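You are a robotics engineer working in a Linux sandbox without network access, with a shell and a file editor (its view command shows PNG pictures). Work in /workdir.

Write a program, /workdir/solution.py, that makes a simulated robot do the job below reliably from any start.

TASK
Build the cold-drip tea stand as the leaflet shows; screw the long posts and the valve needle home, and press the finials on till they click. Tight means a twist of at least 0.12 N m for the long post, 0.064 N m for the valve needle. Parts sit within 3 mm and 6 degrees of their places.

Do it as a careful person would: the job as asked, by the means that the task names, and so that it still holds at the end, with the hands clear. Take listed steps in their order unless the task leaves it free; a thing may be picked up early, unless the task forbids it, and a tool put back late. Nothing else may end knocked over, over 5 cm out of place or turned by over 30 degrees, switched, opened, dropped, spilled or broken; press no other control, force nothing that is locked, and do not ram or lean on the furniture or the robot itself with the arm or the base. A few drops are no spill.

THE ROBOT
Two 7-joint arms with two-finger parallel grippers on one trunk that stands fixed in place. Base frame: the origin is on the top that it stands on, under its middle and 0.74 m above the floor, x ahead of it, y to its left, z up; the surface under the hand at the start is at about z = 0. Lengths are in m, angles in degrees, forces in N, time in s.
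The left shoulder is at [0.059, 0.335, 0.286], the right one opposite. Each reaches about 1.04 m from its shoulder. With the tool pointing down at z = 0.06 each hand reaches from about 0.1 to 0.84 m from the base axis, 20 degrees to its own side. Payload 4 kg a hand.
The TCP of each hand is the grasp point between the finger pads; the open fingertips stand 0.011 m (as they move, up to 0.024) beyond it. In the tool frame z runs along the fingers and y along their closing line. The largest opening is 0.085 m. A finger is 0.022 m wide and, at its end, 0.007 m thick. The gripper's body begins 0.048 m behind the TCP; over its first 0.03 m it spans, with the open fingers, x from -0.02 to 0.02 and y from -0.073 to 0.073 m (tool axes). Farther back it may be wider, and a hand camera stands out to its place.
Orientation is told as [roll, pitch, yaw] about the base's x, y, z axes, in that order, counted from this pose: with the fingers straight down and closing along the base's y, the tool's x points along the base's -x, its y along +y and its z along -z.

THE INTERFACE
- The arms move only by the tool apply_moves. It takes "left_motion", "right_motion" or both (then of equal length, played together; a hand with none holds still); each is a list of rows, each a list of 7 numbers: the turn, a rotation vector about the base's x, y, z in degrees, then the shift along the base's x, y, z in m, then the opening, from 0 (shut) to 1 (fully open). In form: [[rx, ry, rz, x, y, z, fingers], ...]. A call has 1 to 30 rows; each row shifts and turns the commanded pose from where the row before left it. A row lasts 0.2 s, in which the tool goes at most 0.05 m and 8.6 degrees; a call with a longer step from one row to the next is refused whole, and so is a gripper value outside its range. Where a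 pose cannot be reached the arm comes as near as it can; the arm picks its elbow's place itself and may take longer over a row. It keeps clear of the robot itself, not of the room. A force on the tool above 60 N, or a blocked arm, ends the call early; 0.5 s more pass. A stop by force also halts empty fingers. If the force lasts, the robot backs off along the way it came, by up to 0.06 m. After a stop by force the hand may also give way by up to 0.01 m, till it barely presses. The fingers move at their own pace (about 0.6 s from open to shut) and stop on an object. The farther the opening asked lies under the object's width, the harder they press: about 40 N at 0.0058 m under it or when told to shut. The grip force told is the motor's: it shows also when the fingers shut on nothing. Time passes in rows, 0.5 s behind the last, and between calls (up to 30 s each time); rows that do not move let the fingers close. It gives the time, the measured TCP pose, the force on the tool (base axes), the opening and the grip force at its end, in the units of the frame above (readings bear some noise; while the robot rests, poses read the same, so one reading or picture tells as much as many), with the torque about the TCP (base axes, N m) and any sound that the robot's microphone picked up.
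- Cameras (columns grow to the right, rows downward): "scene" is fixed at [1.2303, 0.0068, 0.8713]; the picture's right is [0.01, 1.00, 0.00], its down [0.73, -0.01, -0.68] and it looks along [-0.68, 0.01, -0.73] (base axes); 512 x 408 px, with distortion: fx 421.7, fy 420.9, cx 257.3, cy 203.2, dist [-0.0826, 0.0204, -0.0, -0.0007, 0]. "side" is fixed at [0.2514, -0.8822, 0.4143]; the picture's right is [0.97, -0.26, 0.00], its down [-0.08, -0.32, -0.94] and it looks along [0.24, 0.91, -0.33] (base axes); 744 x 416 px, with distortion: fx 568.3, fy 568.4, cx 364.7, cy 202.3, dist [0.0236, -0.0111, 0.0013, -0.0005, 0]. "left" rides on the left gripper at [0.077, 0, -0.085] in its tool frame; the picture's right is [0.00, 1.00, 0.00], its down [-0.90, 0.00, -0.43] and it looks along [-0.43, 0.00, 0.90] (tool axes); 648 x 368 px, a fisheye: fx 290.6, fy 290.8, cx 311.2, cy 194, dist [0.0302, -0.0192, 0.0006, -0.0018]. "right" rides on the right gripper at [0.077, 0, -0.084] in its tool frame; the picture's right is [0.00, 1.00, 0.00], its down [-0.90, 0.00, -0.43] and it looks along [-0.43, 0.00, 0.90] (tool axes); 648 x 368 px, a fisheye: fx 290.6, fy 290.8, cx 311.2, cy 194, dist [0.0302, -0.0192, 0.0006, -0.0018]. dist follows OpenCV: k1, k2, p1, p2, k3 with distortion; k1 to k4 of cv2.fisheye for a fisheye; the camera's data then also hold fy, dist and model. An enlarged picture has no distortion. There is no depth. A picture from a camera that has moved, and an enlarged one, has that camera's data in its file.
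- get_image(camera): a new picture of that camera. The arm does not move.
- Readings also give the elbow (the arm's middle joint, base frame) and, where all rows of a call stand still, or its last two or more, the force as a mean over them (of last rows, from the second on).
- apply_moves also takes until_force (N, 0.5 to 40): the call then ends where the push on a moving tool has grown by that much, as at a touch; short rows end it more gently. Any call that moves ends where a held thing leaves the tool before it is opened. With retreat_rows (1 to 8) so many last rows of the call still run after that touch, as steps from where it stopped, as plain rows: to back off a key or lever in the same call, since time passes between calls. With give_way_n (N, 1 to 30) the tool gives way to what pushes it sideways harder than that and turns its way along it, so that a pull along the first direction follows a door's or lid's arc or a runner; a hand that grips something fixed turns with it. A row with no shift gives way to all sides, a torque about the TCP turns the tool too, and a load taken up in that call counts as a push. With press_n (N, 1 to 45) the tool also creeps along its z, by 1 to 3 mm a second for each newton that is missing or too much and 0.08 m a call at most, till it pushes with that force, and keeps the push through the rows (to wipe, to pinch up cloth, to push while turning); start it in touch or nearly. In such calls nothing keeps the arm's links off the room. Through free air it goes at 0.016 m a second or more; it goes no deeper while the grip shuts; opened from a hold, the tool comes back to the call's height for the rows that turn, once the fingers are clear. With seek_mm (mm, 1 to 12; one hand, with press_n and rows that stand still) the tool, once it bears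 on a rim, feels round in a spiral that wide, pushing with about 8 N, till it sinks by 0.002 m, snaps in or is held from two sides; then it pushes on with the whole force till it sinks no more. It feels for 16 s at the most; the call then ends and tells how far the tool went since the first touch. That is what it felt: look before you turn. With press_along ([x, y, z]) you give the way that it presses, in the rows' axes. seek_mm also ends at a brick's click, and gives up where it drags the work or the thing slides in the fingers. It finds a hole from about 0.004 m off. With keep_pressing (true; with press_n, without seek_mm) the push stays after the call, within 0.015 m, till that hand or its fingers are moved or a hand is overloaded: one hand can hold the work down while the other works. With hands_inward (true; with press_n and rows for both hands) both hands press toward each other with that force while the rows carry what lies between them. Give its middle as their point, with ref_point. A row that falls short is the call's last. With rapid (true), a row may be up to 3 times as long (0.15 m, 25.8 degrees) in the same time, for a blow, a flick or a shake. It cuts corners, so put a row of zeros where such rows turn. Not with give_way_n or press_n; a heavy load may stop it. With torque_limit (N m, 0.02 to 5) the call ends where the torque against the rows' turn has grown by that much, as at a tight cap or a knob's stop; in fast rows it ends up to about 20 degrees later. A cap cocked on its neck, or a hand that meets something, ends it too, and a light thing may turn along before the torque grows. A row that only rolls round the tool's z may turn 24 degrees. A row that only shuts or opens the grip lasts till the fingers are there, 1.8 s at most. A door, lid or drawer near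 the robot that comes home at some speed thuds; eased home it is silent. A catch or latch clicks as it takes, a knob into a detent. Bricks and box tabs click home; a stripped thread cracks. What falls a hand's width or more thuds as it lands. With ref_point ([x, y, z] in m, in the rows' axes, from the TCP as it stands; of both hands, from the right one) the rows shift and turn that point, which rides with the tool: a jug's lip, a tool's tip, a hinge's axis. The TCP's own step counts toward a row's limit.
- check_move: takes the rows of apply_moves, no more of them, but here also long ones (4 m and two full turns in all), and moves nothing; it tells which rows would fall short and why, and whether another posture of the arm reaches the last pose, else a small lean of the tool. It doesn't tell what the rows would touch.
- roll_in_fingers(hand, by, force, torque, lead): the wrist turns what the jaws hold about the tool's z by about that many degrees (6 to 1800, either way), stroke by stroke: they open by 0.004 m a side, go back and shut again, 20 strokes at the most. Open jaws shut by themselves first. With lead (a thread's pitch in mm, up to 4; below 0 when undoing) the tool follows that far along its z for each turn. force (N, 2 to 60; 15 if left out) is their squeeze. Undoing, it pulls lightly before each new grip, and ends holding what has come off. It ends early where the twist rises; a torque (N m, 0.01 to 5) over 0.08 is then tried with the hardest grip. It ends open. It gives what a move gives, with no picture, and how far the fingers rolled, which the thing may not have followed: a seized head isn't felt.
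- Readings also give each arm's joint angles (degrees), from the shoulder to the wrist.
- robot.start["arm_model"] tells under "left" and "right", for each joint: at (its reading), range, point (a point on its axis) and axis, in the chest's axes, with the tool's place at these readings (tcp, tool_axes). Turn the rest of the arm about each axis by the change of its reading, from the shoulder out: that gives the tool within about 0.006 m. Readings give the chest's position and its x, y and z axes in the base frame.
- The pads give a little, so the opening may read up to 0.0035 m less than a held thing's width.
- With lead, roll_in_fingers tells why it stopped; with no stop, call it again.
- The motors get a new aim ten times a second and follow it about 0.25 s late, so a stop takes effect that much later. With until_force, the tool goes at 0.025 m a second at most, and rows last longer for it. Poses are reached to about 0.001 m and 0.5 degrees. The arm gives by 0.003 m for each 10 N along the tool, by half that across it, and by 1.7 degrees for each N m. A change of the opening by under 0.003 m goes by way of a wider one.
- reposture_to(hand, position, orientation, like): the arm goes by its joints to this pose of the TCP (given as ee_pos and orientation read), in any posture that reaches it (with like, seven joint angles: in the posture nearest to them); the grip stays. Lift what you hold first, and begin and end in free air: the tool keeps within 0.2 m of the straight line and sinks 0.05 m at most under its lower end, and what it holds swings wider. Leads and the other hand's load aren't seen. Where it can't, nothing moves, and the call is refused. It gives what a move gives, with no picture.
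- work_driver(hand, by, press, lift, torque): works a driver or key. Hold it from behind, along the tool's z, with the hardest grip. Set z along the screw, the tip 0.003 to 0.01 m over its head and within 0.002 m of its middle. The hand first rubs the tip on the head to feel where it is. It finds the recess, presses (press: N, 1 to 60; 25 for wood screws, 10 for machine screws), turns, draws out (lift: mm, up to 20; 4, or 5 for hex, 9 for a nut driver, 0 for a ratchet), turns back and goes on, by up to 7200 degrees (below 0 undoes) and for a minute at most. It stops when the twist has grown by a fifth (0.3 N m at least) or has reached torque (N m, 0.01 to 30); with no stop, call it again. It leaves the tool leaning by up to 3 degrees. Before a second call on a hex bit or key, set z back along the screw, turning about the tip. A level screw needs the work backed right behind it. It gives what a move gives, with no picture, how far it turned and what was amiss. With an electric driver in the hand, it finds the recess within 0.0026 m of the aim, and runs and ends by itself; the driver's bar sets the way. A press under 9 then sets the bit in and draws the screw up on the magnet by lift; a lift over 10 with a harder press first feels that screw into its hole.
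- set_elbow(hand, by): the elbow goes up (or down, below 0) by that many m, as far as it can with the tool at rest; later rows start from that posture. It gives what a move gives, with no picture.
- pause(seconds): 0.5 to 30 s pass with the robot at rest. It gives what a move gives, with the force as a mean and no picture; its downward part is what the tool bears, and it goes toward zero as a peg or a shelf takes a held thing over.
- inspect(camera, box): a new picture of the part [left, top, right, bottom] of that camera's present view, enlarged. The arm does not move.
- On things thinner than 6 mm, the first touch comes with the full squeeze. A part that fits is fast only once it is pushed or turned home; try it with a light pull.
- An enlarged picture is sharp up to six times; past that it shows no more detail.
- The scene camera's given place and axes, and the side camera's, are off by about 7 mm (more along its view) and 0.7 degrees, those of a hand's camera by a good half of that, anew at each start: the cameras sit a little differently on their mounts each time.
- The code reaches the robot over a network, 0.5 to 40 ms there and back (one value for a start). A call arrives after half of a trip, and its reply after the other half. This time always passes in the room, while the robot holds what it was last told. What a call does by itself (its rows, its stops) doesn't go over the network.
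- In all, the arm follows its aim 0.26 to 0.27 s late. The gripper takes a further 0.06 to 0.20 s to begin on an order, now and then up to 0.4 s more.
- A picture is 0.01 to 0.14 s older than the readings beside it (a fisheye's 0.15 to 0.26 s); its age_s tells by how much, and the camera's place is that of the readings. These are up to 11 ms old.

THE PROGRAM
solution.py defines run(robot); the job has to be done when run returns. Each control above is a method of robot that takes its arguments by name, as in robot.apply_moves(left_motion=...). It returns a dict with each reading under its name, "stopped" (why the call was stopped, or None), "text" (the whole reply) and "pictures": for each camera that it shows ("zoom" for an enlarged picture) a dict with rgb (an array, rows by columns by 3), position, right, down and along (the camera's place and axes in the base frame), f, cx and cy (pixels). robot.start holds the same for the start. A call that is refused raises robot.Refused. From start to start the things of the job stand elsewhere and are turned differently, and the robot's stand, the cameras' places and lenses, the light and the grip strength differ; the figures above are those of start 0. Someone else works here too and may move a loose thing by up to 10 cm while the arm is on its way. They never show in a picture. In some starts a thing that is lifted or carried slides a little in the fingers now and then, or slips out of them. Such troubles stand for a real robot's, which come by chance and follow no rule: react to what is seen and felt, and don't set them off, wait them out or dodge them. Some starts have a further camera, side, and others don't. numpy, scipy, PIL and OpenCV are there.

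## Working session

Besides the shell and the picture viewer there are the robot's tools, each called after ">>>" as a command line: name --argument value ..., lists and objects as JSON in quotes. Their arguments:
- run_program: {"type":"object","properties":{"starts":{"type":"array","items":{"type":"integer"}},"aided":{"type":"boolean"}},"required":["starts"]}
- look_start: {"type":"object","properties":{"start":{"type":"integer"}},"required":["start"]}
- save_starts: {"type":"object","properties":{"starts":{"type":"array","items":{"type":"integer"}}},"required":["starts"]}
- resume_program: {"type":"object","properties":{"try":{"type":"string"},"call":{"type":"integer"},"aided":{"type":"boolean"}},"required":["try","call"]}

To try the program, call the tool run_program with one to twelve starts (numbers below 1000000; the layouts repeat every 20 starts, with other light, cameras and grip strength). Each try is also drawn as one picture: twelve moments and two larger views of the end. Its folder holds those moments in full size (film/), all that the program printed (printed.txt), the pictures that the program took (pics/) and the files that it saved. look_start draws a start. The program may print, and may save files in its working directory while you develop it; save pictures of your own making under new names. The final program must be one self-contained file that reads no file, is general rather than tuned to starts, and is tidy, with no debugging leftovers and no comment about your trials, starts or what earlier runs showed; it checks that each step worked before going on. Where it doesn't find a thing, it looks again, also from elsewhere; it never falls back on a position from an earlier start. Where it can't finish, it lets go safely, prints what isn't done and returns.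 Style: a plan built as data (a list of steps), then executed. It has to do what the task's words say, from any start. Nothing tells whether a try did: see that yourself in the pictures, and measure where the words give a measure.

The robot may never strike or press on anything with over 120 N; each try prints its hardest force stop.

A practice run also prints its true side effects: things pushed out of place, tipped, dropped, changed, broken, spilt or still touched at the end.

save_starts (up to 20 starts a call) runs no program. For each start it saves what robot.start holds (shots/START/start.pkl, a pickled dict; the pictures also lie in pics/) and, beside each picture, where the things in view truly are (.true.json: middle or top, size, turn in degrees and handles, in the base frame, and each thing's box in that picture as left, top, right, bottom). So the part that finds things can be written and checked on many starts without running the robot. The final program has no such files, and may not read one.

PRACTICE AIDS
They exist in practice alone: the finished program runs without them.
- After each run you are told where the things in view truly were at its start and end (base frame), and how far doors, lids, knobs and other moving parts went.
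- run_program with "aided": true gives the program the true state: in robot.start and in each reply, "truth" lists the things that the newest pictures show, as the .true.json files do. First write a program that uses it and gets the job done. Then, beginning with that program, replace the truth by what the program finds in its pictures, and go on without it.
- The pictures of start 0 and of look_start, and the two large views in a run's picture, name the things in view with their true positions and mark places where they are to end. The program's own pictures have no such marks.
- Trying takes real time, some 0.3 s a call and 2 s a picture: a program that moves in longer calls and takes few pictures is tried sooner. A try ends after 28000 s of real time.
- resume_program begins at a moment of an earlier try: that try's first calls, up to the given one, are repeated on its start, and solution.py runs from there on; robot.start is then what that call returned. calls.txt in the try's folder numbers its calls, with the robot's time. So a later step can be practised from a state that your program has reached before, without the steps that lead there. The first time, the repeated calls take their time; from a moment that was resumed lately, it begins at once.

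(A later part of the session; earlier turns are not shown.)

```bash
cd /workdir && cat src/m8_build.py; cat dev/x1.py
```

```text
# ---------------------------------------------------------------- building

@dataclass(frozen=True)
class Step:
    """One part and how it is fitted; lengths are in mm, from the middle of the plinth's foot."""
    part: str
    on: str = None  # the part that gives it its place
    x: float = 0  # where its foot ends: along the plinth
    z: float = 0  # and above it
    rise: float = 20  # how far above that it is clear of the stand
    depth: float = 0  # how far it slides on or in
    thread: float = 0  # how far it is then screwed in, at 1 mm a turn
    twist: float = 0  # the twist (N m) at which it is tight
    click: bool = False

    @property
    def seat(self):
        return shift(self.x * MM, 0, self.z * MM)


SIDES = (POST_X, -POST_X)
PLAN = [
    Step("plinth"),
    *(Step("long post", "plinth", x, 16, rise=25, depth=7, thread=4, twist=0.2) for x in SIDES),
    Step("coaster", "plinth", 0, 16, rise=20, depth=3),
    Step("beaker", "coaster", 0, 28, rise=18),
    Step("shelf", "long post", 0, 116, rise=34, depth=20),
    Step("dripper", "shelf", 0, 102, rise=46, depth=24),
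    Step("strainer", "dripper", 0, 116, rise=50, depth=36),
    Step("spreader", "strainer", 0, 155, rise=22, depth=6),
    *(Step("short post", "long post", x, 126, rise=25, depth=10) for x in SIDES),
    Step("shelf", "short post", 0, 196, rise=32, depth=17),
    *(Step("finial", "short post", x, 206, rise=22, depth=7, click=True) for x in SIDES),
    Step("tank", "shelf", 0, 197, rise=42, depth=9),
    Step("needle", "tank", 0, 208, rise=78, depth=8, thread=4, twist=0.1),
    Step("lid", "tank", 0, 266, rise=46, depth=6),
]
FRAME = ("plinth", "long post", "shelf", "short post")

UPRIGHT_TILTS = (0, 10, -10, 20, -20, 30, -30)
STEEP_TILTS = (40, -40, 50, -50, 60, -60, 70, -70)
LYING_TILTS = (50, -50, 70, -70, 90, -90, 110, -110, 135, -135)
ATTEMPTS = 5


def hovers(tool, rise):
    """Poses above a seat, (cost, pose); those aside from it let the camera see past the held part."""
    back = -unit(tool[:3, 0] * [1, 1, 0])
    return [(cost, moved(tool, UP * rise + back * aside)) for cost, aside in ((0, 0.04), (0.5, 0.02), (1.2, 0))]


def upright(place, position):
    """The pose at that position, turned the least so that its z is vertical."""
    lean = unit(np.cross(place[:3, 2], UP)) * np.radians(angle(place[:3, 2], UP))
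    return nudged(place, np.r_[position - place[:3, 3], lean])


def spun(targets, name):
    """The targets, (cost, pose), in all turns about the vertical that make no difference to the part."""
    return [(cost, tipped(SHAPES[name], place, "z", spin)) for cost, place in targets
            for spin in range(0, 360, 15 if place[2, 2] > 0.9 and name != "shelf" and name != "plinth" else 180)]


class Builder(Bench):
    """Fetches the parts and fits them."""

    def __init__(self, robot):
        super().__init__(robot)
        self.done = []

    def wanted(self):
        return [step.part for step in PLAN[len(self.done):]]

    def placings(self, arm, room, part, held, targets, rise):
        """Yields (cost, (tool pose, hover pose)) with which the arm could put the part on one of the targets."""
        width = GRIPS[part.name][0] * MM
        hands = np.concatenate([tool_cloud(width), tool_cloud(width + 0.012)])
        loaded = tool_cloud(width, part.shape, held) + [0, 0, 0, 3 * MM]
        tools = [(cost, place @ inverse(held)) for cost, place in targets]
        options = [(cost + extra + arm.model.strain(tool) + arm.model.strain(hover), (tool, hover))
                   for cost, tool in tools for extra, hover in hovers(tool, rise)]
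        return cheapest(options, lambda o: room.crowding([o[0], moved(o[0], UP * rise / 2)], hands),
                        lambda o: room.crowding([moved(o[0], UP * rise), o[1]], loaded))

    def way_to_place(self, arm, room, joints, start, part, held, targets, rise, accept=None):
        """The way on which the arm can carry the part from start to above a target, and the tool's pose there."""
        cloud = tool_cloud(GRIPS[part.name][0] * MM, part.shape, held)
        best = itertools.islice(self.placings(arm, room, part, held, targets, rise), 24)
        best = sorted(best, key=lambda b: b[0] + np.linalg.norm(turn_between(start, b[1][0])) / 300)
        for _, (tool, hover) in best[:10]:
            route = room.route(arm.model, joints, start, hover, cloud, column(tool, rise), accept)
            if route:
                return route[0], tool
        return None

    def choose_grasp(self, parts, tilts, targets, rise):
        """The best (arm, part, grasp) for taking one of the parts to one of the targets, or None."""
        rooms = {(arm, part): self.room(arm, without=part) for arm in self.arms for part in parts}
        options, placing_costs = [], {}
        for part in parts if targets else ():
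            for cost, grasp in grasps(part, tilts, targets[0][1][2, :3], self.table):
                options += [(cost + arm.model.strain(grasp.tool) + arm.model.strain(moved(grasp.tool, UP * STANDOFF))
                             + np.linalg.norm(turn_between(arm.aim, grasp.tool)) / 300 + 0.3 * arm.is_home(),
                             (arm, part, grasp))
                            for arm in self.arms]

        def picking(option):
            arm, part, grasp = option
            cloud, poses = tool_cloud(grasp.opening), column(grasp.tool, STANDOFF)
            if min(part.shape.gap(apply(inverse(part.pose) @ p, cloud[:, :3])).min() for p in poses) < 0:
                return np.inf
            return rooms[arm, part].crowding(poses, cloud)

        def placing(option):
            arm, part, grasp = option
            key = (arm, grasp.tilt, *np.round(grasp.held[:3, 3] / 0.002))
            if key not in placing_costs:
                best = self.placings(arm, rooms[arm, part], part, grasp.held, targets, rise)
                placing_costs[key] = next(best, (np.inf,))[0]
            return placing_costs[key]

        for _, (arm, part, grasp) in itertools.islice(cheapest(options, placing, picking), 24):
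            above, down = moved(grasp.tool, UP * STANDOFF), column(grasp.tool, STANDOFF)
            route = self.room(arm).route(arm.model, arm.joints, arm.aim, above, tool_cloud(grasp.opening),
                                         down + down[::-1])
            if route and self.way_to_place(arm, rooms[arm, part], route[1], above, part, grasp.held, targets, rise):
                return arm, part, grasp
        return None

    def pick(self, arm, part, grasp):
        """Takes the part and lifts it; returns False where a closer look calls for another grasp."""
        self.make_way_for(arm)
        arm.opening = grasp.opening
        if not self.move(arm, moved(grasp.tool, UP * STANDOFF), column(grasp.tool, STANDOFF)):
            raise Trouble("there is no way to it")
        before = part.pose
        if not self.confirm(arm, part):
            if not self.study(arm, part):
                raise Trouble("it is not where it was")
            return False
        tool = part.pose @ inverse(before) @ grasp.tool
        if self.room(arm, without=part).crowding(column(tool, STANDOFF), tool_cloud(grasp.opening)) == np.inf:
            return False
        arm.aim = arm.tool
        if arm.creep(moved(tool, UP * 0.04), tool) and arm.tool[2, 3] > tool[2, 3] + 2.5 * MM:
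            self.feel_obstacle(arm)
            arm.travel(glide(arm.aim, moved(tool, UP * STANDOFF), 0.01))
            raise Trouble("the fingers met something on the way down")
        arm.set_opening(0.0)
        if abs(arm.width - GRIPS[part.name][0] * MM + MM) > 4 * MM:
            arm.set_opening(grasp.opening)
            arm.travel(glide(arm.aim, moved(tool, UP * STANDOFF), 0.01))
            part.score = 0.0
            raise Trouble("the fingers did not close on it")
        arm.load, arm.held = part, inverse(arm.tool) @ part.pose @ inverse(before) @ grasp.place
        arm.held[1, 3] = -(arm.held[:3, :3] @ UP)[1] * np.mean(GRIPS[part.name][1:3]) * MM
        self.leave_fixture(part)
        arm.travel(glide(arm.aim, moved(tool, UP * 0.015), 0.004) + column(tool, STANDOFF)[-2::-1])
        return True

    def feel_obstacle(self, arm):
        """Notes something unseen under the fingertips."""
        for side in (-1, 1):
            tip = apply(arm.tool, [0, side * (arm.width / 2 + 4 * MM), fingertip(arm.width)])
            self.fixtures.append(Thing("peg", shift(*tip) @ shift(z=-0.012), margin=0.0))

    def leave_fixture(self, part):
        """Notes the rails or the peg that a part was lifted from."""
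        if part.name == "shelf" and part.pose[2, 3] > 1.5 * MAT_TOP:
            self.fixtures.append(Thing("rails", moved(part.pose, -UP * 0.01), part.shape, margin=0.0))
        elif part.name == "long post" and part.tilt < 10:
            self.fixtures.append(Thing("peg", part.pose))

    def carry(self, arm, targets, rise):
        """Carries the load to hover near one of the targets; returns the tool's pose for setting it there."""
        way = self.way_to_place(arm, self.room(arm), arm.joints, arm.aim, arm.load, arm.held, targets, rise,
                                arm.can_follow)
        if not way:
            raise Trouble("there is no way to its place")
        arm.travel(way[0])
        return way[1]

    def measure_load(self, arm, view):
        """Measures how the load sits in the fingers."""
        part = arm.load
        frame = pose(arm.tool[:3, :3], apply(arm.tool @ arm.held, UP * np.mean(GRIPS[part.name][1:3]) * MM))
        place, quality = fit_pose(part.shape, [view], arm.tool @ arm.held, [1.5, 1, 2, 1, 3, 0.7], frame)
        if quality < 0.35:
            raise Trouble("it is not seen in the fingers")
        arm.held = inverse(arm.tool) @ place
        return place

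    def set_down(self, arm, targets):
        """Sets the load down on one of the targets on the mat."""
        part, rise = arm.load, 0.04
        target = self.carry(arm, targets, rise) @ arm.held
        place = self.measure_load(arm, arm.look(apply(arm.tool @ arm.held, part.shape.middle), part.shape.reach + 0.02))
        tool = target @ inverse(arm.held)
        weight = max(-arm.force[2], 0)
        arm.creep(moved(tool, UP * rise), moved(tool, UP * 0.008))
        arm.creep(moved(tool, -UP * 0.008), force=weight + 3, step=0.002)
        part.pose, part.studied = settled(part.shape, moved(target, (arm.tool - tool)[:3, 3]), MAT_TOP), False
        self.release(arm, STANDOFF)

    def release(self, arm, rise):
        arm.let_go(min(arm.width + 0.012, WIDEST))
        arm.travel(glide(arm.aim, moved(arm.aim, UP * rise), 0.01))

    def candidates(self, name):
        """The loose parts of that kind, once it is known how they lie."""
        for _ in range(2):
            parts = [t for t in self.loose if t.name == name and t.score > 0.5 * SURE]
            plain = [t for t in parts if t.score > SURE and (t.studied or t.tilt < 6 and name != "finial")]
            if plain:
                return plain
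            for part in parts:
                if self.study(min(self.arms, key=lambda a: np.linalg.norm(a.model.shoulder - part.middle)), part):
                    return [part]
            self.take_stock(self.wanted())
        raise Trouble("it is not to be seen")

    def fetch(self, step):
        """Takes the step's part in a hand that can fit it, setting it down another way first where need be."""
        seats, rise = self.seats(step), step.rise * MM + step.thread * MM
        tilts = UPRIGHT_TILTS + STEEP_TILTS * (step.part == "needle")
        for _ in range(8):
            parts = self.candidates(step.part)
            choice = ((step.thread and self.choose_grasp(parts, (0,), seats, rise))
                      or self.choose_grasp(parts, tilts, seats, rise))
            if not choice:
                self.reposition(parts[0])
            elif self.pick(*choice):
                return choice[0]
        raise Trouble("no grasp suits it")

    def reposition(self, part, suits=lambda place: True):
        """Sets the part down in the middle of the mat: upright if it can be, else on its side."""
        for lie, tilts in ((np.eye(4), UPRIGHT_TILTS + STEEP_TILTS), (turn("y", 90), LYING_TILTS),
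                           (turn("y", -90), LYING_TILTS)):
            spots = spun(self.free_spots(part, lie, suits), part.name)
            choice = self.choose_grasp([part], tilts, spots, 0.04)
            if choice:
                if self.pick(*choice):
                    self.set_down(choice[0], spots)
                return
        for arm in self.arms:
            self.park(arm)
        raise Trouble("no hand can take it")

    def seats(self, step):
        return spun([(0.0, moved(self.built[0].pose @ step.seat, UP * step.thread * MM))], step.part)

    def within_reach(self, plinth):
        """Whether a hand can stand upright over each screw of a stand on this plinth."""
        tools = [plinth @ step.seat @ shift(z=SHAPES[step.part].height + 0.015) @ DOWN for step in PLAN if step.thread]
        return all(min(arm.model.strain(tool) for arm in self.arms) < 1.1 for tool in tools)

    def lay_plinth(self):
        for _ in range(4):
            plinth = self.candidates("plinth")[0]
            if self.within_reach(plinth.pose):
                self.loose.remove(plinth)
                self.built.append(Thing("plinth", plinth.pose, margin=0.0))
                return
            self.reposition(plinth, self.within_reach)
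        raise Trouble("it is out of reach")

    def fit_built(self, things, view, screens, sigma, reach=0.0):
        """Lays some of the built parts on the picture: how they have to be moved, and how well they then fit."""
        frame = self.built[0].pose
        shape = Assembly([(t.shape, inverse(frame) @ t.pose) for t in things])
        screens = screens + [(t.shape, t.pose) for t in self.built if t not in things]
        place = best_shift(shape, [view], frame, np.eye(3), reach, screens) if reach else frame
        place, quality = fit_pose(shape, [view], place, sigma, screens=screens,
                                  spreads=[s for s in (3, 2, 1.5, 1, 0.6, 0.4) if s < 1.6 * sigma[0]])
        return standing([*place[:2, 3], MAT_TOP], heading(place)) @ inverse(frame), quality

    def measure_stand(self, view, screens):
        """Brings the place of all that is built up to date."""
        frame = [t for t in self.built if t.name in FRAME]
        motion, quality = self.fit_built(frame, view, screens, [1.5, 1.5, 0.3, 0, 0, 0.4])
        if quality < 0.7:
            wider = self.fit_built(frame, view, screens, [3, 3, 0.3, 0, 0, 3], reach=0.012)
            motion, quality = wider if wider[1] > quality + 0.2 else (motion, quality)
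        if quality < 0.3:
            self.built[0].score = 0.0
            raise Trouble("the stand is not where it was")
        for thing in self.built:
            thing.pose = motion @ thing.pose

    def measure_seat(self, view, step, screens):
        """Where the step's part has to go, measured on the parts that it goes on."""
        self.measure_stand(view, screens)
        plinth = self.built[0].pose
        if step.on == "plinth":
            return plinth @ step.seat
        hosts = [(thing, done) for thing, done in zip(self.built, self.done)
                 if thing.name == step.on and (done.x == step.x or step.part == "shelf")]
        offsets = []
        for thing, done in hosts[-2 if step.part == "shelf" else -1:]:
            motion, quality = self.fit_built([thing], view, screens, [0.7, 0.7, 0.2, 0, 0, 0.2])
            offsets.append(((motion if quality > 0.35 else np.eye(4)) @ thing.pose - plinth @ done.seat)[:3, 3])
        return moved(plinth @ step.seat, np.mean(offsets, 0) * [1, 1, 0])

    def insert(self, arm, step):
        """Puts the load on its seat, or on the start of its thread, and keeps hold of it."""
        part, rise = arm.load, step.rise * MM
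        target = self.carry(arm, self.seats(step), rise) @ arm.held
        view = arm.look(target[:3, 3] + UP * (rise + part.shape.height) / 2, 0.11)
        place = self.measure_load(arm, view)
        seat = moved(self.measure_seat(view, step, [(part.shape, place)]), UP * step.thread * MM)
        if step.part == "shelf":
            target = seat @ turn("z", 180 * (seat[:3, 0] @ place[:3, 0] < 0))
        else:
            target = upright(place, seat[:3, 3])
        tool = target @ inverse(arm.held)
        arm.creep(moved(tool, UP * rise))
        arm.aim = arm.tool
        arm.creep(moved(tool, UP * (step.depth + 5) * MM))
        arm.aim = moved(arm.aim, (arm.tool - arm.aim)[:3, 3] / 2)
        arm.creep(moved(tool, -UP * 0.004), step=0.002)

        def seated():
            return arm.tool[2, 3] - tool[2, 3] < max(2 * MM, 0.3 * min(step.depth, 10) * MM)

        if not seated():
            arm.press(8)
        if not seated():
            arm.press(10, seek_mm=4)
        if not seated():
            arm.travel(glide(arm.aim, moved(tool, UP * rise), 0.005))
            raise Trouble("it does not go in")
        return target

    def screw_home(self, arm, step):
        """Turns the part till it is tight."""
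        turned = 0
        for _ in range(8):
            degrees, tight = arm.screw(1800, step.twist, 1.0)
            turned += degrees
            if tight:
                return
            if abs(arm.joints[6]) > np.radians(120):
                back = np.sign(arm.joints[6]) * (arm.model.forward(arm.joints)[2][6] @ arm.tool[:3, 2])
                arm.travel(glide(arm.aim, arm.aim @ turn("z", -90 * back)))
        raise Trouble("it does not get tight")

    def check_fit(self, arm, step, part):
        """Looks whether the part sits in its place."""
        view = arm.look(part.middle, 0.11)
        seat = self.measure_seat(view, step, [(part.shape, part.pose)])
        screens = [(t.shape, t.pose) for t in self.built]
        place, quality = fit_pose(part.shape, [view], upright(part.pose, seat[:3, 3]), [2, 2, 1, 3, 3, 1], screens=screens)
        part.pose = upright(place, [*place[:2, 3], seat[2, 3]])
        return quality > 0.35 and distance(place, seat) < 3 * MM and angle(place[:3, 2], UP) < 6

    def fit(self, step):
        arm = next((arm for arm in self.arms if arm.load), None) or self.fetch(step)
        part, arm.snaps = arm.load, 0
        part.pose = self.insert(arm, step)
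        if step.thread:
            if angle(arm.aim[:3, 2], -UP) > 6:
                self.release(arm, STANDOFF)
                arm = self.fetch(step)
                part, part.pose = arm.load, self.insert(arm, step)
            self.screw_home(arm, step)
            part.pose = moved(part.pose, -UP * step.thread * MM)
        for force in (12, 25) if step.click else ():
            if not arm.snaps:
                arm.press(force)
        self.release(arm, max(step.rise * MM, 0.04) + 0.02)
        self.move(arm, hovers(arm.aim, 0)[0][1])
        if not self.check_fit(arm, step, part):
            raise Trouble("it does not sit right")
        self.loose.remove(part)
        self.built.append(Thing(step.part, part.pose, margin=0.0))

    def carry_out(self, step):
        """Does one step, trying again where something goes wrong; returns whether it is done."""
        for _ in range(ATTEMPTS):
            try:
                if not self.table:
                    self.get_bearings()
                self.lay_plinth() if step.part == "plinth" else self.fit(step)
                self.done.append(step)
                return True
            except Trouble as trouble:
                print(f"{step.part}: {trouble}")
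        return False

    def finish(self):
        """Sets down what is still held and takes both hands clear."""
        for arm in sorted(self.arms, key=lambda arm: not arm.load):
            try:
                if arm.load:
                    self.set_down(arm, spun(self.free_spots(arm.load, np.eye(4)), arm.load.name))
                self.park(arm)
            except Trouble as trouble:
                print(trouble)


def run(robot):
    builder = Builder(robot)
    for number, step in enumerate(PLAN):
        if not builder.carry_out(step):
            print("Not done:", ", ".join(step.part for step in PLAN[number:]))
            break
    else:
        print("The stand is built.")
    builder.finish()
def after_resume(b, robot):
    P0=standing([.484,.052,.01],44.7)
    for t,st in zip(b.built,b.done): t.pose=P0@st.seat
    for a,t,r in zip(b.arms,([-.28,-1.36,-2.2],[2.53,1.73,6.4]),([.224,-.445,.181],[.23,.187,-.589])):
        a.camera.mount=nudged(np.eye(4),np.r_[np.array(t)*MM,np.radians(r)])
    for t,p in zip([t for t in b.loose if t.name=='finial'],([.256,-.181,.01],[.132,-.158,0])): t.pose=standing(p)
    log("start keys",list(robot.start))
_fit = Builder.fit
def fit(self, step):
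    if step.part != "needle": return _fit(self, step)
    arm = self.fetch(step); part = arm.load
    rise = step.rise * MM
    target = self.carry(arm, self.seats(step), rise) @ arm.held
    view = arm.look(target[:3, 3] + UP * (rise + part.shape.height) / 2, 0.11)
    place = self.measure_load(arm, view)
    seat = moved(self.measure_seat(view, step, [(part.shape, place)]), UP * step.thread * MM)
    tool = upright(place, seat[:3, 3]) @ inverse(arm.held)
    arm.creep(moved(tool, UP * rise)); arm.aim = arm.tool
    arm.creep(moved(tool, UP * 0.025)); arm.aim = moved(arm.aim, (arm.tool - arm.aim)[:3, 3] / 2)
    v = arm.look(seat[:3, 3] + UP * 0.04, 0.06)
    arm.creep(moved(tool, -UP * 0.015), step=0.002)
    log("NEEDLE foot", P(arm.tool @ arm.held), "tool", P(arm.tool))
    v = arm.look(seat[:3, 3] + UP * 0.04, 0.06)
    arm.press(5); log("NEEDLE foot", P(arm.tool @ arm.held))
    if angle(arm.aim[:3, 2], -UP) > 6:
        part.pose = arm.tool @ arm.held
        self.release(arm, STANDOFF)
        self.move(arm, hovers(arm.aim, 0)[0][1]); v = arm.look(part.middle, 0.06)
        p, q = fit_pose(part.shape, [v], part.pose, [2, 2, 2, 3, 3, 1]); log("NEEDLE let go", P(p), q); part.pose = p
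        held = pose(DOWN[:3, :3], [0, 0, 0.088 + 0.003])
        tools = sorted([upright(p, seat[:3, 3] * [1, 1, 0] + UP * p[2, 3]) @ turn("z", s) @ inverse(held) for s in range(0, 360, 30)], key=lambda t: np.linalg.norm(turn_between(arm.aim, t)))
        arm.opening = 0.036
        tool = next(t for t in tools if self.move(arm, moved(t, UP * 0.05), column(t, 0.05)))
        arm.aim = arm.tool; arm.creep(tool); arm.set_opening(0.0); arm.held = held
    def tank():
        arm.look(seat[:3, 3] + UP * 0.04, 0.06); near_truth(seat[:3, 3] + UP * 0.02, 0.05)
    tank()
    for k in range(8):
        deg, tight = arm.screw(360, step.twist, 1.0); log("NEEDLE foot", P(arm.tool @ arm.held)); tank()
        if tight: break
        if abs(arm.joints[6]) > np.radians(120):
            back = np.sign(arm.joints[6]) * (arm.model.forward(arm.joints)[2][6] @ arm.tool[:3, 2])
            arm.travel(glide(arm.aim, arm.aim @ turn("z", -90 * back)))
    self.release(arm, 0.06); self.move(arm, hovers(arm.aim, 0)[0][1])
    v = arm.look(seat[:3, 3] + UP * 0.05, 0.06)
    p, q = fit_pose(part.shape, [v], seat, [2, 2, 4, 1, 1, 1]); log("NEEDLE end", P(p), q)
    self.loose.remove(part); self.built.append(Thing("needle", p, margin=0.0))
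Builder.fit = fit
```

```bash
cd /workdir; ls; ls pics | head -100; ls runs; cat dev/sv.py dev/lib.py lg.sh
```

```text
build.sh
dev
lg.sh
mont.py
pics
runs
shots
solution.py
src
start0
tt.py
a.png
b.png
det0.png
det1.png
det10.png
det11.png
det12.png
det13.png
det14.png
det15.png
det16.png
det17.png
det18.png
det19.png
det2.png
det3.png
det4.png
det5.png
det6.png
det7.png
det8.png
det9.png
m0.png
m12.png
m18.png
m6.png
sv.png
002_start0
003_start0
004_start0
005_start0
006_start0
007_start0
008_start1
008_start2
008_start3
009_start0
010_start0
010_start20
010_start40
010_start60
011_start0
011_start1
011_start2
011_start3
011_start4
011_start5
011_start6
011_start7
011_start8
011_start9
012_start10
012_start11
012_start12
012_start13
012_start14
012_start15
012_start16
012_start17
012_start18
012_start19
013_start0
014_start0
015_start0
# sv.py run n1 n2 ... : views with what the program believed
exec(open('/workdir/dev/lib.py').read())
run=sys.argv[1]; V=run_views(run); ims=[]
for n in sys.argv[2:]:
    v=load_view(run,V[int(n)]); d=v.d
    items=[(SHAPES[k],p) for k,p in d['things'] if k in GRIPS and not os.environ.get('RAW')]
    if d['load'] and not os.environ.get('RAW'): items.append((SHAPES[d['load']],d['tool']@d['held']))
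    im=draw(v,items); cv2.putText(im,n,(5,20),0,.7,(0,255,255),2); ims.append(im)
c=int(os.environ.get('C',3)); grid(ims,c,min(648,1800//c),'/workdir/pics/sv.png')
import pickle,glob,json,sys,os
for f in sorted(glob.glob('/workdir/src/m*.py')): exec(compile(open(f).read(),f,'exec'))
np.set_printoptions(precision=4,suppress=True,linewidth=170)
def draw(view,items,scale=1):
    im=cv2.resize(view.image.astype(np.uint8)[:,:,::-1],None,fx=scale,fy=scale,interpolation=cv2.INTER_CUBIC).copy()
    for shape,place in items:
        idx,uv,ac,m=edge_points(view,shape,place)
        for p in uv: cv2.circle(im,tuple(np.round(((p+.5)*scale-.5)*16).astype(int)),12,(255,0,255),-1,cv2.LINE_AA,4)
    return im
def grid(ims,cols,w,out):
    ims=[cv2.resize(i,(w,int(i.shape[0]*w/i.shape[1])),interpolation=cv2.INTER_AREA) for i in ims]
    h=max(i.shape[0] for i in ims)
    ims=[np.vstack([i,np.zeros((h-i.shape[0],w,3),np.uint8)]) for i in ims]
    while len(ims)%cols: ims.append(ims[0]*0)
    cv2.imwrite(out,np.vstack([np.hstack(ims[k:k+cols]) for k in range(0,len(ims),cols)]))
def survey(i):
    return pickle.load(open(sorted(glob.glob(f'/workdir/runs/01[12]_start{i}/survey.pkl'))[0],'rb'))
def ray(v,uv):
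    d=np.r_[(np.array(uv)-v.centre)/v.focal,1]; return v.eye,unit(v.pose[:3,:3]@d)
def tri(obs):
    A=np.zeros((3,3));b=np.zeros(3)
    for v,uv in obs:
        o,d=ray(v,uv); M=np.eye(3)-np.outer(d,d); A+=M; b+=M@o
    return np.linalg.solve(A,b)
def onplane(v,uv,z):
    o,d=ray(v,uv); return o+d*(z-o[2])/d[2]
NAMES={'stand plinth':'plinth','cork coaster':'coaster','white beaker':'beaker','stand shelf':'shelf','short post':'short post','green dripper':'dripper','leaf strainer':'strainer','red spreader':'spreader','water tank':'tank','tank lid':'lid','long post':'long post','brass finial':'finial'}
def truth(i):
    out={}
    for f in glob.glob(f'/workdir/shots/{i}/pics/*.true.json'):
        for t in json.load(open(f))['things']: out[(t['name'],tuple(t['centre']))]=dict(t,kind=NAMES[t['name']])
    return list(out.values())
def views_of(i,cams=None):
    cams=cams or {h:Camera() for h in HANDS}; out=[]
    for z in survey(i)['views'][:12]:
        T=z['tool'][z['hand']] if isinstance(z['tool'],dict) else z['tool']
        v=View(z,cams[z['hand']],T,0.085); v.hand=z['hand']; v.tag=z['tag']; out.append(v)
    for h in HANDS: cams[h].mat_colour=mat_colour([v for v in out if v.hand==h and v.tag=='survey'])
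    return cams,out
def calibrated(i):
    M=pickle.load(open('/workdir/dev/mounts.pkl','rb'))[i]
    return views_of(i,{h:Camera(M[h]) for h in HANDS})
PAL={"mat":(90,60,30),"table":(60,90,90),"floor":(0,50,50),"white":(255,255,255),"black":(0,0,0),"steel":(140,140,140),"glass":(255,220,0),"wood":(120,190,240),"glossy wood":(220,200,255),"shaded wood":(40,100,180),"dark wood":(160,0,160),"brass":(0,255,255),"green":(0,200,0),"leaves":(120,255,160),"red":(0,0,255),"orange":(0,140,255)}
def classmap(v):
    return sum(v.colours[k][...,None]/255*np.array(c) for k,c in PAL.items()).clip(0,255).astype(np.uint8)
def run_views(run):
    out={}; f=open(f'/workdir/runs/{run}/views.pkl','rb')
    while True:
        try: d=pickle.load(f)
        except EOFError: break
        out[d['n']]=d
    g=sorted(glob.glob(f'/workdir/runs/{run}/pics/*_zoom.png'),key=lambda f:int(os.path.basename(f).split('_')[0]))
    if len(g)!=len(out): print('pics',len(g),'views',len(out))
    for d,f in zip(list(out.values())[::-1],g[::-1]): d['file']=f
    return out
def load_view(run,d):
    rgb=cv2.imread(d['file'])[:,:,::-1]; G=d['given']
    v=View(dict(rgb=rgb,f=d['f'],cx=d['c'][0],cy=d['c'][1],right=G[:3,0],down=G[:3,1],along=G[:3,2],position=G[:3,3]),Camera(d['mount'],d['mat']),d['tool'],d['width']); v.d=d; v.n=d['n']
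    return v
#!/bin/bash
# lg.sh run from to
awk -v a=${2:-0} -v b=${3:-99999} '{n=substr($0,2,4)+0} n>=a && n<=b' runs/$1/log.txt | grep -v 'joints allow a turn about the tool.s z of": \[[-0-9., ]*\]} \["[a-z]* joints allow[^"]*"\]$' | grep -v '> park\|< park\|< pick\|< fetch\|< carry \|< measure_load\|< measure_stand' | sed -e 's/  */ /g' -e 's/stopped in row//; s/: the force on the tool changed by as much as was.*//; s/ cpu0\.[0-9]//; s/ z=(-\?0.000,-\?0.000,1.000)//g' | cut -c1-${W:-190}
```

```bash
cd /workdir && grep -n "needle\|NEEDLE" runs/015*/log.txt | head -50; W=260 ./lg.sh 015 95 145 | head -150
```

```text
197:[  95  901.2] > carry_out needle@0,208
198:[  95  901.2]   > fetch needle@0,208
199:[  95  901.2]     < choose_grasp [needle(772.3,225.9,10.1 z=(-0.030,-0.025,0.999) h-0.0)s0.66] [0] list24 0.082 = None cpu0.0
200:[  95  901.2]     < choose_grasp [needle(772.3,225.9,10.1 z=(-0.030,-0.025,0.999) h-0.0)s0.66] list15 list24 0.082 = [left,needle(772.3,225.9,10.1 z=(-0.030,-0.025,0.999) h-0.0)s0.66,Grasp(t10 o36 held(-15.7,0.0,94.4 z=(0.174,0.000,-0.985) h180.0))] cpu0.7
201:[  95  901.2]     > pick left needle(772.3,225.9,10.1 z=(-0.030,-0.025,0.999) h-0.0)s0.66 Grasp(t10 o36 held(-15.7,0.0,94.4 z=(0.174,0.000,-0.985) h180.0))
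205:[  98  906.5]       < confirm left needle(772.3,225.9,10.1 z=(-0.030,-0.025,0.999) h-0.0)s0.66 = True cpu0.1
221:[ 104  918.1]   < measure_seat view104 needle@0,208 [[.,(440.7,52.1,300.9 z=(0.018,-0.009,1.000) h179.2)]] = (484.5,50.5,218.0 z=(0.000,0.000,1.000) h44.2) cpu0.4
226:[ 108  927.4]   NEEDLE foot (484.7,49.1,223.0 z=(0.001,-0.000,1.000) h179.2) tool (482.3,49.3,320.2 z=(0.198,-0.011,-0.980) h-0.6)
229:[ 110  929.0]   NEEDLE foot (484.7,49.1,223.0 z=(0.001,-0.000,1.000) h179.2)
235:[ 115  933.8]   NEEDLE let go (484.4,49.3,223.0 z=(0.004,-0.000,1.000) h179.2) 0.8518518805503845
244:[ 121  961.2]   NEEDLE foot (483.7,51.6,222.2 z=(0.002,-0.000,1.000) h-1.3)
251:[ 124  996.3]   NEEDLE foot (483.2,51.8,222.1 z=(0.007,-0.002,1.000) h88.8)
257:[ 126 1028.0]   NEEDLE foot (484.2,52.6,222.1 z=(0.010,-0.005,1.000) h88.6)
263:[ 128 1060.0]   NEEDLE foot (483.6,52.3,222.3 z=(0.012,-0.002,1.000) h88.4)
269:[ 130 1091.7]   NEEDLE foot (483.4,53.0,223.0 z=(0.022,-0.008,1.000) h88.4)
275:[ 132 1124.0]   NEEDLE foot (482.9,53.2,223.3 z=(0.016,-0.006,1.000) h88.0)
281:[ 134 1156.0]   NEEDLE foot (481.8,54.9,224.9 z=(0.022,-0.015,1.000) h87.9)
287:[ 136 1187.3]   NEEDLE foot (483.2,54.1,225.6 z=(0.018,-0.020,1.000) h87.7)
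296:[ 142 1191.7]   NEEDLE end (484.1,50.4,221.9 z=(-0.001,-0.001,1.000) h44.2) 0.6263969540596008awk: fatal: cannot open file `runs/015/log.txt' for reading: No such file or directory
```

```bash
cd /workdir; W=330 ./lg.sh 015_start0 104 145 | head -150; cat runs/015_start0/texts.txt | tail -60
```

```text
[ 104 918.1] look left [483. 52. 306.] r110 dist192 f472
[ 104 918.1] fit measure_load q0.95 d [-1.9 0.5 -0.4] rot [0.4 1.3 0. ]
[ 104 918.1] held (-16.9,-0.7,95.7 z=(0.199,0.009,-0.980) h-179.9)
[ 104 918.1] fit measure_stand q0.56 d [ 0.4 -0.1 0. ] rot [ 0. -0. 0.1]
[ 104 918.1] fit measure_stand q0.56 d [-0.7 -1.1 -0. ] rot [0. 0. 0.1]
[ 104 918.1] fit measure_seat q0.93 d [0.7 0.3 0. ] rot [-0. 0. 0.]
[ 104 918.1] < measure_seat view104 needle@0,208 [[.,(440.7,52.1,300.9 z=(0.018,-0.009,1.000) h179.2)]] = (484.5,50.5,218.0 h44.2)
[ 105 921.0] apply L n9 d[40.6 -1.6 0.3] {'until_force': 4.0} -> [481.3 50.6 397.7] [ 0.6 11.4 179.4] w17.0 g40 F[-0.2 0. 0. ] Tz-0.03 
[ 106 923.7] apply L n11 d[ 0.8 0.1 -53.5] {'until_force': 4.0} -> [482.3 50. 344.3] [ 0.6 11.4 179.4] w17.0 g40 F[-0.8 0.2 0.1] Tz0.00 
[ 107 923.7] look left [485. 51. 262.] r60 dist192 f984
[ 108 927.4] apply L n21 d[ -0.1 0.3 -40.1] {'until_force': 4.0} -> [482.3 49.3 320.2] [ 0.5 11.4 179.4] w17.0 g40 F[ 0. -0.2 1.6] Tz0.00 STOP  16 (left hand)
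[ 108 927.4] NEEDLE foot (484.7,49.1,223.0 z=(0.001,-0.000,1.000) h179.2) tool (482.3,49.3,320.2 z=(0.198,-0.011,-0.980) h-0.6)
[ 109 927.4] look left [485. 51. 262.] r60 dist169 f845
[ 110 929.0] apply L n5 d[0. 0. 0.] {'press_n': 5} -> [482.3 49.3 320.2] [ 0.5 11.4 179.4] w17.0 g40 F[-0.5 0.4 5.1] Tz0.02 
[ 110 929.0] NEEDLE foot (484.7,49.1,223.0 z=(0.001,-0.000,1.000) h179.2)
[ 111 930.6] apply L n2 d[0. 0. 0.] -> [482.2 49.4 320.1] [ 0.5 11.4 179.4] w29.0 g0 F[-0.5 0.1 0. ] Tz0.04 
[ 112 932.8] apply L n8 d[ 0. 0. 65.] -> [482.4 49.6 382.8] [ 0.6 11.4 179.4] w29.0 g0 F[-0.2 -0.1 -0.1] Tz0.03 
[ 114 933.8] apply L n2 d[-40. 0.4 0. ] -> [442.4 50.1 382.5] [ 0.5 11.4 179.4] w29.0 g0 F[0.2 0.4 0.7] Tz-0.01 
[ 115 933.8] look left [485. 49. 268.] r60 dist216 f1086
[ 115 933.8] fit fit q0.85 d [-0.3 0.2 -0. ] rot [ 0. 0.2 -0. ]
[ 115 933.8] NEEDLE let go (484.4,49.3,223.0 z=(0.004,-0.000,1.000) h179.2) 0.8518518805503845
[ 117 935.0] apply L n3 d[ 42.2 0.8 -21.2] -> [485.1 50.3 360.8] [ 0. 0. 179.3] w35.7 g0 F[ 0.2 0.4 -1.1] Tz0.01 
[ 118 937.6] apply L n10 d[ -0.6 0.2 -46.8] {'until_force': 4.0} -> [484.1 51.1 313.1] [ -0.1 0.1 179.3] w35.7 g0 F[-0.1 0.8 -0.7] Tz0.00 
[ 119 939.0] apply L n2 d[0. 0. 0.] -> [484. 51. 313.5] [ -0.1 0.1 178.8] w17.1 g40 F[-0.1 -0.5 0.7] Tz-0.03 
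[ 120 939.0] look left [485. 51. 262.] r60 dist159 f797
[ 120 939.0] truth stand shelf [ -0.5 1.5 -31. ] yaw 45.0 tilt 0 z [0.206, 0.216]
[ 120 939.0] truth water tank [-0.5 0.5 3. ] yaw -145.0 tilt 0 z [0.207, 0.282]
[ 121 961.2] roll_ L n1 d[0 0 0] {'by': 360, 'torque': 0.1, 'lead': 1.0} -> [483.9 51.6 313.2] [ 0. 0.1 -1.3] w26.1 g0 F[ 0.2 0.7 -0.4] Tz0.00 
[ 121 961.2] extra {'fingers rolled': 360.0, 'strokes': 3} ['fingers rolled: 360.0', 'strokes: 3']
[ 121 961.2] NEEDLE foot (483.7,51.6,222.2 z=(0.002,-0.000,1.000) h-1.3)
[ 122 961.2] look left [485. 51. 262.] r60 dist159 f797
[ 122 961.2] truth stand shelf [ -0.5 1.5 -31. ] yaw 45.0 tilt 0 z [0.206, 0.216]
[ 122 961.2] truth water tank [-0.5 0.5 3. ] yaw -94.0 tilt 0 z [0.207, 0.282]
[ 123 964.4] apply L n13 d[0. 0. 0.] -> [483.9 51.3 313.5] [ 0.4 0.1 88.7] w26.1 g0 F[-0.3 0. 0.9] Tz-0.01 
[ 124 996.3] roll_ L n1 d[0 0 0] {'by': 360, 'torque': 0.1, 'lead': 1.0} -> [483.8 51.6 313.1] [ 0.4 -0.1 88.8] w26.1 g0 F[-0.1 -0.5 0.3] Tz-0.01 
[ 124 996.3] extra {'fingers rolled': 360.0, 'strokes': 4} ['fingers rolled: 360.0', 'strokes: 4']
[ 124 996.3] NEEDLE foot (483.2,51.8,222.1 z=(0.007,-0.002,1.000) h88.8)
[ 125 996.3] look left [485. 51. 262.] r60 dist159 f794
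[ 125 996.3] truth stand shelf [ -0.5 1.5 -31. ] yaw 45.0 tilt 0 z [0.206, 0.216]
[ 125 996.3] truth water tank [-0.5 -0.5 3. ] yaw -26.0 tilt 0 z [0.207, 0.282]
[ 126 1028.0] roll_ L n1 d[0 0 0] {'by': 360, 'torque': 0.1, 'lead': 1.0} -> [485.1 52.1 313.1] [ 0.6 -0.3 88.6] w26.1 g0 F[-0.9 -0.3 -0.2] Tz-0.01 
[ 126 1028.0] extra {'fingers rolled': 360.0, 'strokes': 4} ['fingers rolled: 360.0', 'strokes: 4']
[ 126 1028.0] NEEDLE foot (484.2,52.6,222.1 z=(0.010,-0.005,1.000) h88.6)
[ 127 1028.0] look left [485. 51. 262.] r60 dist158 f794
[ 127 1028.0] truth stand shelf [ -0.5 1.5 -31. ] yaw 45.0 tilt 0 z [0.206, 0.216]
[ 127 1028.0] truth water tank [0.5 0.5 3. ] yaw 70.0 tilt 0 z [0.207, 0.282]
[ 128 1060.0] roll_ L n1 d[0 0 0] {'by': 360, 'torque': 0.1, 'lead': 1.0} -> [484.7 52.1 313.3] [ 0.7 -0.1 88.4] w26.1 g0 F[ 0.3 -0.7 -0.1] Tz0.00 
[ 128 1060.0] extra {'fingers rolled': 360.0, 'strokes': 4} ['fingers rolled: 360.0', 'strokes: 4']
[ 128 1060.0] NEEDLE foot (483.6,52.3,222.3 z=(0.012,-0.002,1.000) h88.4)
[ 129 1060.0] look left [485. 51. 262.] r60 dist159 f795
[ 129 1060.0] truth stand shelf [ -0.5 2.5 -31. ] yaw 44.0 tilt 0 z [0.206, 0.216]
[ 129 1060.0] truth water tank [-0.5 0.5 3. ] yaw 142.0 tilt 0 z [0.207, 0.282]
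[ 130 1091.7] roll_ L n1 d[0 0 0] {'by': 360, 'torque': 0.1, 'lead': 1.0} -> [485.4 52.3 314. ] [ 1.3 -0.4 88.4] w26.1 g0 F[-0.4 -0.1 0. ] Tz-0.04 
[ 130 1091.7] extra {'fingers rolled': 360.0, 'strokes': 4} ['fingers rolled: 360.0', 'strokes: 4']
[ 130 1091.7] NEEDLE foot (483.4,53.0,223.0 z=(0.022,-0.008,1.000) h88.4)
[ 131 1091.7] look left [485. 51. 262.] r60 dist159 f798
[ 131 1091.7] truth stand shelf [ -0.5 1.5 -31. ] yaw 44.0 tilt 0 z [0.206, 0.216]
[ 131 1091.7] truth water tank [-0.5 1.5 3. ] yaw -89.0 tilt 0 z [0.207, 0.282]
[ 132 1124.0] roll_ L n1 d[0 0 0] {'by': 360, 'torque': 0.1, 'lead': 1.0} -> [484.3 52.7 314.3] [ 0.9 -0.3 88. ] w26.1 g0 F[-0.3 0.6 -0.4] Tz0.01 
[ 132 1124.0] extra {'fingers rolled': 360.0, 'strokes': 4} ['fingers rolled: 360.0', 'strokes: 4']
[ 132 1124.0] NEEDLE foot (482.9,53.2,223.3 z=(0.016,-0.006,1.000) h88.0)
[ 133 1124.0] look left [485. 51. 262.] r60 dist159 f799
[ 133 1124.0] truth stand shelf [ -0.5 2.5 -31. ] yaw 44.0 tilt 0 z [0.206, 0.216]
[ 133 1124.0] truth water tank [-0.5 3.5 3. ] yaw 102.0 tilt 0 z [0.207, 0.282]
[ 134 1156.0] roll_ L n1 d[0 0 0] {'by': 360, 'torque': 0.1, 'lead': 1.0} -> [483.8 53.6 315.9] [ 1.3 -0.8 87.9] w26.3 g0 F[-0.2 -0.1 0.2] Tz0.03 
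[ 134 1156.0] extra {'fingers rolled': 360.0, 'strokes': 4} ['fingers rolled: 360.0', 'strokes: 4']
[ 134 1156.0] NEEDLE foot (481.8,54.9,224.9 z=(0.022,-0.015,1.000) h87.9)
[ 135 1156.0] look left [485. 51. 262.] r60 dist160 f806
[ 135 1156.0] truth stand shelf [ -1.5 2.5 -31. ] yaw 45.0 tilt 0 z [0.206, 0.216]
[ 135 1156.0] truth water tank [-1.5 3.5 3. ] yaw -82.0 tilt 0 z [0.207, 0.282]
[ 136 1187.3] roll_ L n1 d[0 0 0] {'by': 360, 'torque': 0.1, 'lead': 1.0} -> [484.9 52.3 316.6] [ 1.1 -1.1 87.7] w26.0 g0 F[-1.1 1.1 0.1] Tz-0.01 
[ 136 1187.3] extra {'fingers rolled': 360.0, 'strokes': 4} ['fingers rolled: 360.0', 'strokes: 4']
[ 136 1187.3] NEEDLE foot (483.2,54.1,225.6 z=(0.018,-0.020,1.000) h87.7)
[ 137 1187.3] look left [485. 51. 262.] r60 dist161 f812
[ 137 1187.3] truth stand shelf [ -1.5 2.5 -31. ] yaw 45.0 tilt 0 z [0.206, 0.216]
[ 137 1187.3] truth water tank [-1.5 3.5 3. ] yaw 156.0 tilt 0 z [0.207, 0.282]
[ 138 1188.5] apply L n2 d[0. 0. 0.] -> [484.9 52.3 316.6] [ 1.1 -1.1 87.7] w38.0 g0 F[ 0.5 -0.6 -0.3] Tz0.01 
[ 139 1190.7] apply L n8 d[ 0. 0. 60.] -> [484.7 51.9 377.3] [ 1.1 -1.1 87.7] w38.0 g0 F[-1. 0.3 0.9] Tz0.00 
[ 141 1191.7] apply L n2 d[ 1.6 40. 0. ] -> [486.6 93.7 377. ] [ 1.1 -1. 87.7] w38.0 g0 F[-0.5 0.6 0.1] Tz-0.06 
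[ 142 1191.7] look left [485. 51. 272.] r60 dist194 f926
[ 142 1191.7] fit fit q0.63 d [-0.5 -0.1 -0.1] rot [ 0.1 -0.1 0. ]
[ 142 1191.7] NEEDLE end (484.1,50.4,221.9 z=(-0.001,-0.001,1.000) h44.2) 0.6263969540596008
[ 142 1191.7] < carry_out = True cpu2.4
[ 142 1191.7] > carry_out lid@0,266
[ 142 1191.7] > fetch lid@0,266
[ 142 1191.7] < choose_grasp [lid(724.9,386.3,0.0 h-0.0)s0.63] list7 list24 0.046 = [left,lid(724.9,386.3,0.0 h-0.0)s0.63,Grasp(t0 o74 held(0.0,0.0,28.2 z=(0.000,0.000,-1.000) h180.0))] cpu1.3
[ 142 1191.7] > pick left lid(724.9,386.3,0.0 h-0.0)s0.63 Grasp(t0 o74 held(0.0,0.0,28.2 z=(0.000,0.000,-1.000) h180.0))
[ 144 1196.6] apply L n15 d[ 238.4 294. -283.4] -> [725.7 386.6 93.4] [ 0.2 0.1 60.1] w74.3 g0 F[0.3 0.2 0.8] Tz0.01 
[ 145 1196.6] look left [725. 386. 8.] r49 dist189 f1209
[ 145 1196.6] fit confirm q0.85 d [-0.1 0.8 0.1] rot [ 0. -0. 0.]
[ 145 1196.6] < confirm left lid(724.9,386.3,0.0 h-0.0)s0.63 = True
[ 145 1196.6] truth tank lid [-0.7 -0.1 -0.3] yaw 56.0 tilt 0 z [0.0, 0.017]
right_orientation: [0.2, -0.2, 162.9]
right_force: [1.0, -0.3, -1.0]
right_torque: [0.04, 0.03, -0.01]
right_grip_width: 0.0853
right_gripper_force: 0.0
right_joint angles: [-17.0, 16.1, -0.3, 71.8, 0.3, 92.3, -0.4]
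right_elbow: [0.1696, -0.3673, 0.6896]
left joints allow a turn about the tool's z of: [130.0, -280.0]
chest position: [-0.0001, 0.0001, 0.2857]
chest axes: [[1.0, 0.0, 0.0], [0.0, 1.0, 0.0], [0.0, 0.0, 1.0]]
stopped in row 6 (left hand): the force on the tool changed by as much as was asked; the commanded pose now lies on the row's line, as far along as the tool got 

155 clock: 1216.6
left_ee_pos: [0.484, 0.0498, 0.3103]
left_orientation: [-0.5, 1.1, 59.2]
left_force: [1.3, -0.6, 7.1]
left_mean force: [0.63, -0.27, 6.22]
left_torque: [-0.12, -0.08, 0.0]
left_grip_width: 0.0555
left_gripper_force: 39.8
left_joint angles: [17.4, 29.9, -27.2, 69.2, 12.3, 83.1, 78.0]
left_elbow: [0.2607, 0.2722, 0.6528]
right_ee_pos: [0.4717, -0.454, 0.3919]
right_orientation: [0.2, -0.2, 162.9]
right_force: [0.1, -0.7, 0.3]
right_mean force: [-0.16, 0.12, 0.09]
right_torque: [-0.01, 0.01, -0.01]
right_grip_width: 0.0853
right_gripper_force: 0.0
right_joint angles: [-17.0, 16.1, -0.3, 71.8, 0.3, 92.3, -0.4]
right_elbow: [0.1696, -0.3673, 0.6896]
left joints allow a turn about the tool's z of: [130.0, -300.0]
chest position: [-0.0001, 0.0001, 0.2857]
chest axes: [[1.0, 0.0, 0.0001], [0.0, 1.0, 0.0], [-0.0001, 0.0, 1.0]] 

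156 clock: 1221.3
left_ee_pos: [0.4858, 0.0485, 0.3053]
left_orientation: [1.3, 0.4, 59.3]
left_force: [-0.4, 0.7, 1.3]
left_mean force: [0.62, -0.19, 7.73]
left_torque: [-0.04, -0.03, -0.03]
left_grip_width: 0.0555
left_gripper_force: 40.1
left_joint angles: [18.6, 31.7, -26.7, 67.1, 13.0, 85.3, 77.6]
left_elbow: [0.2716, 0.2679, 0.6433]
right_ee_pos: [0.4717, -0.454, 0.3918]
right_orientation: [0.2, -0.2, 162.9]
right_force: [-0.5, 0.6, -0.4]
right_mean force: [-0.14, -0.16, -0.01]
right_torque: [0.0, -0.01, 0.01]
right_grip_width: 0.0853
right_gripper_force: 0.0
right_joint angles: [-17.0, 16.1, -0.3, 71.8, 0.3, 92.3, -0.4]
right_elbow: [0.1696, -0.3673, 0.6896]
left joints allow a turn about the tool's z of: [130.0, -300.0]
the left tool went since the first touch: [0.0017, -0.0013, -0.005]
chest position: [-0.0001, 0.0001, 0.2857]
chest axes: [[1.0, 0.0, 0.0], [0.0, 1.0, 0.0], [0.0, 0.0, 1.0]]
stopped in row 5 (left hand): it sank and bears again, or is held from two sides; the commanded pose is now the measured one 
```

```bash
cd /workdir && RAW=1 C=3 python3 dev/sv.py 015_start0 98 107 109 115 120 142
```

```text
pics 37 views 36
```

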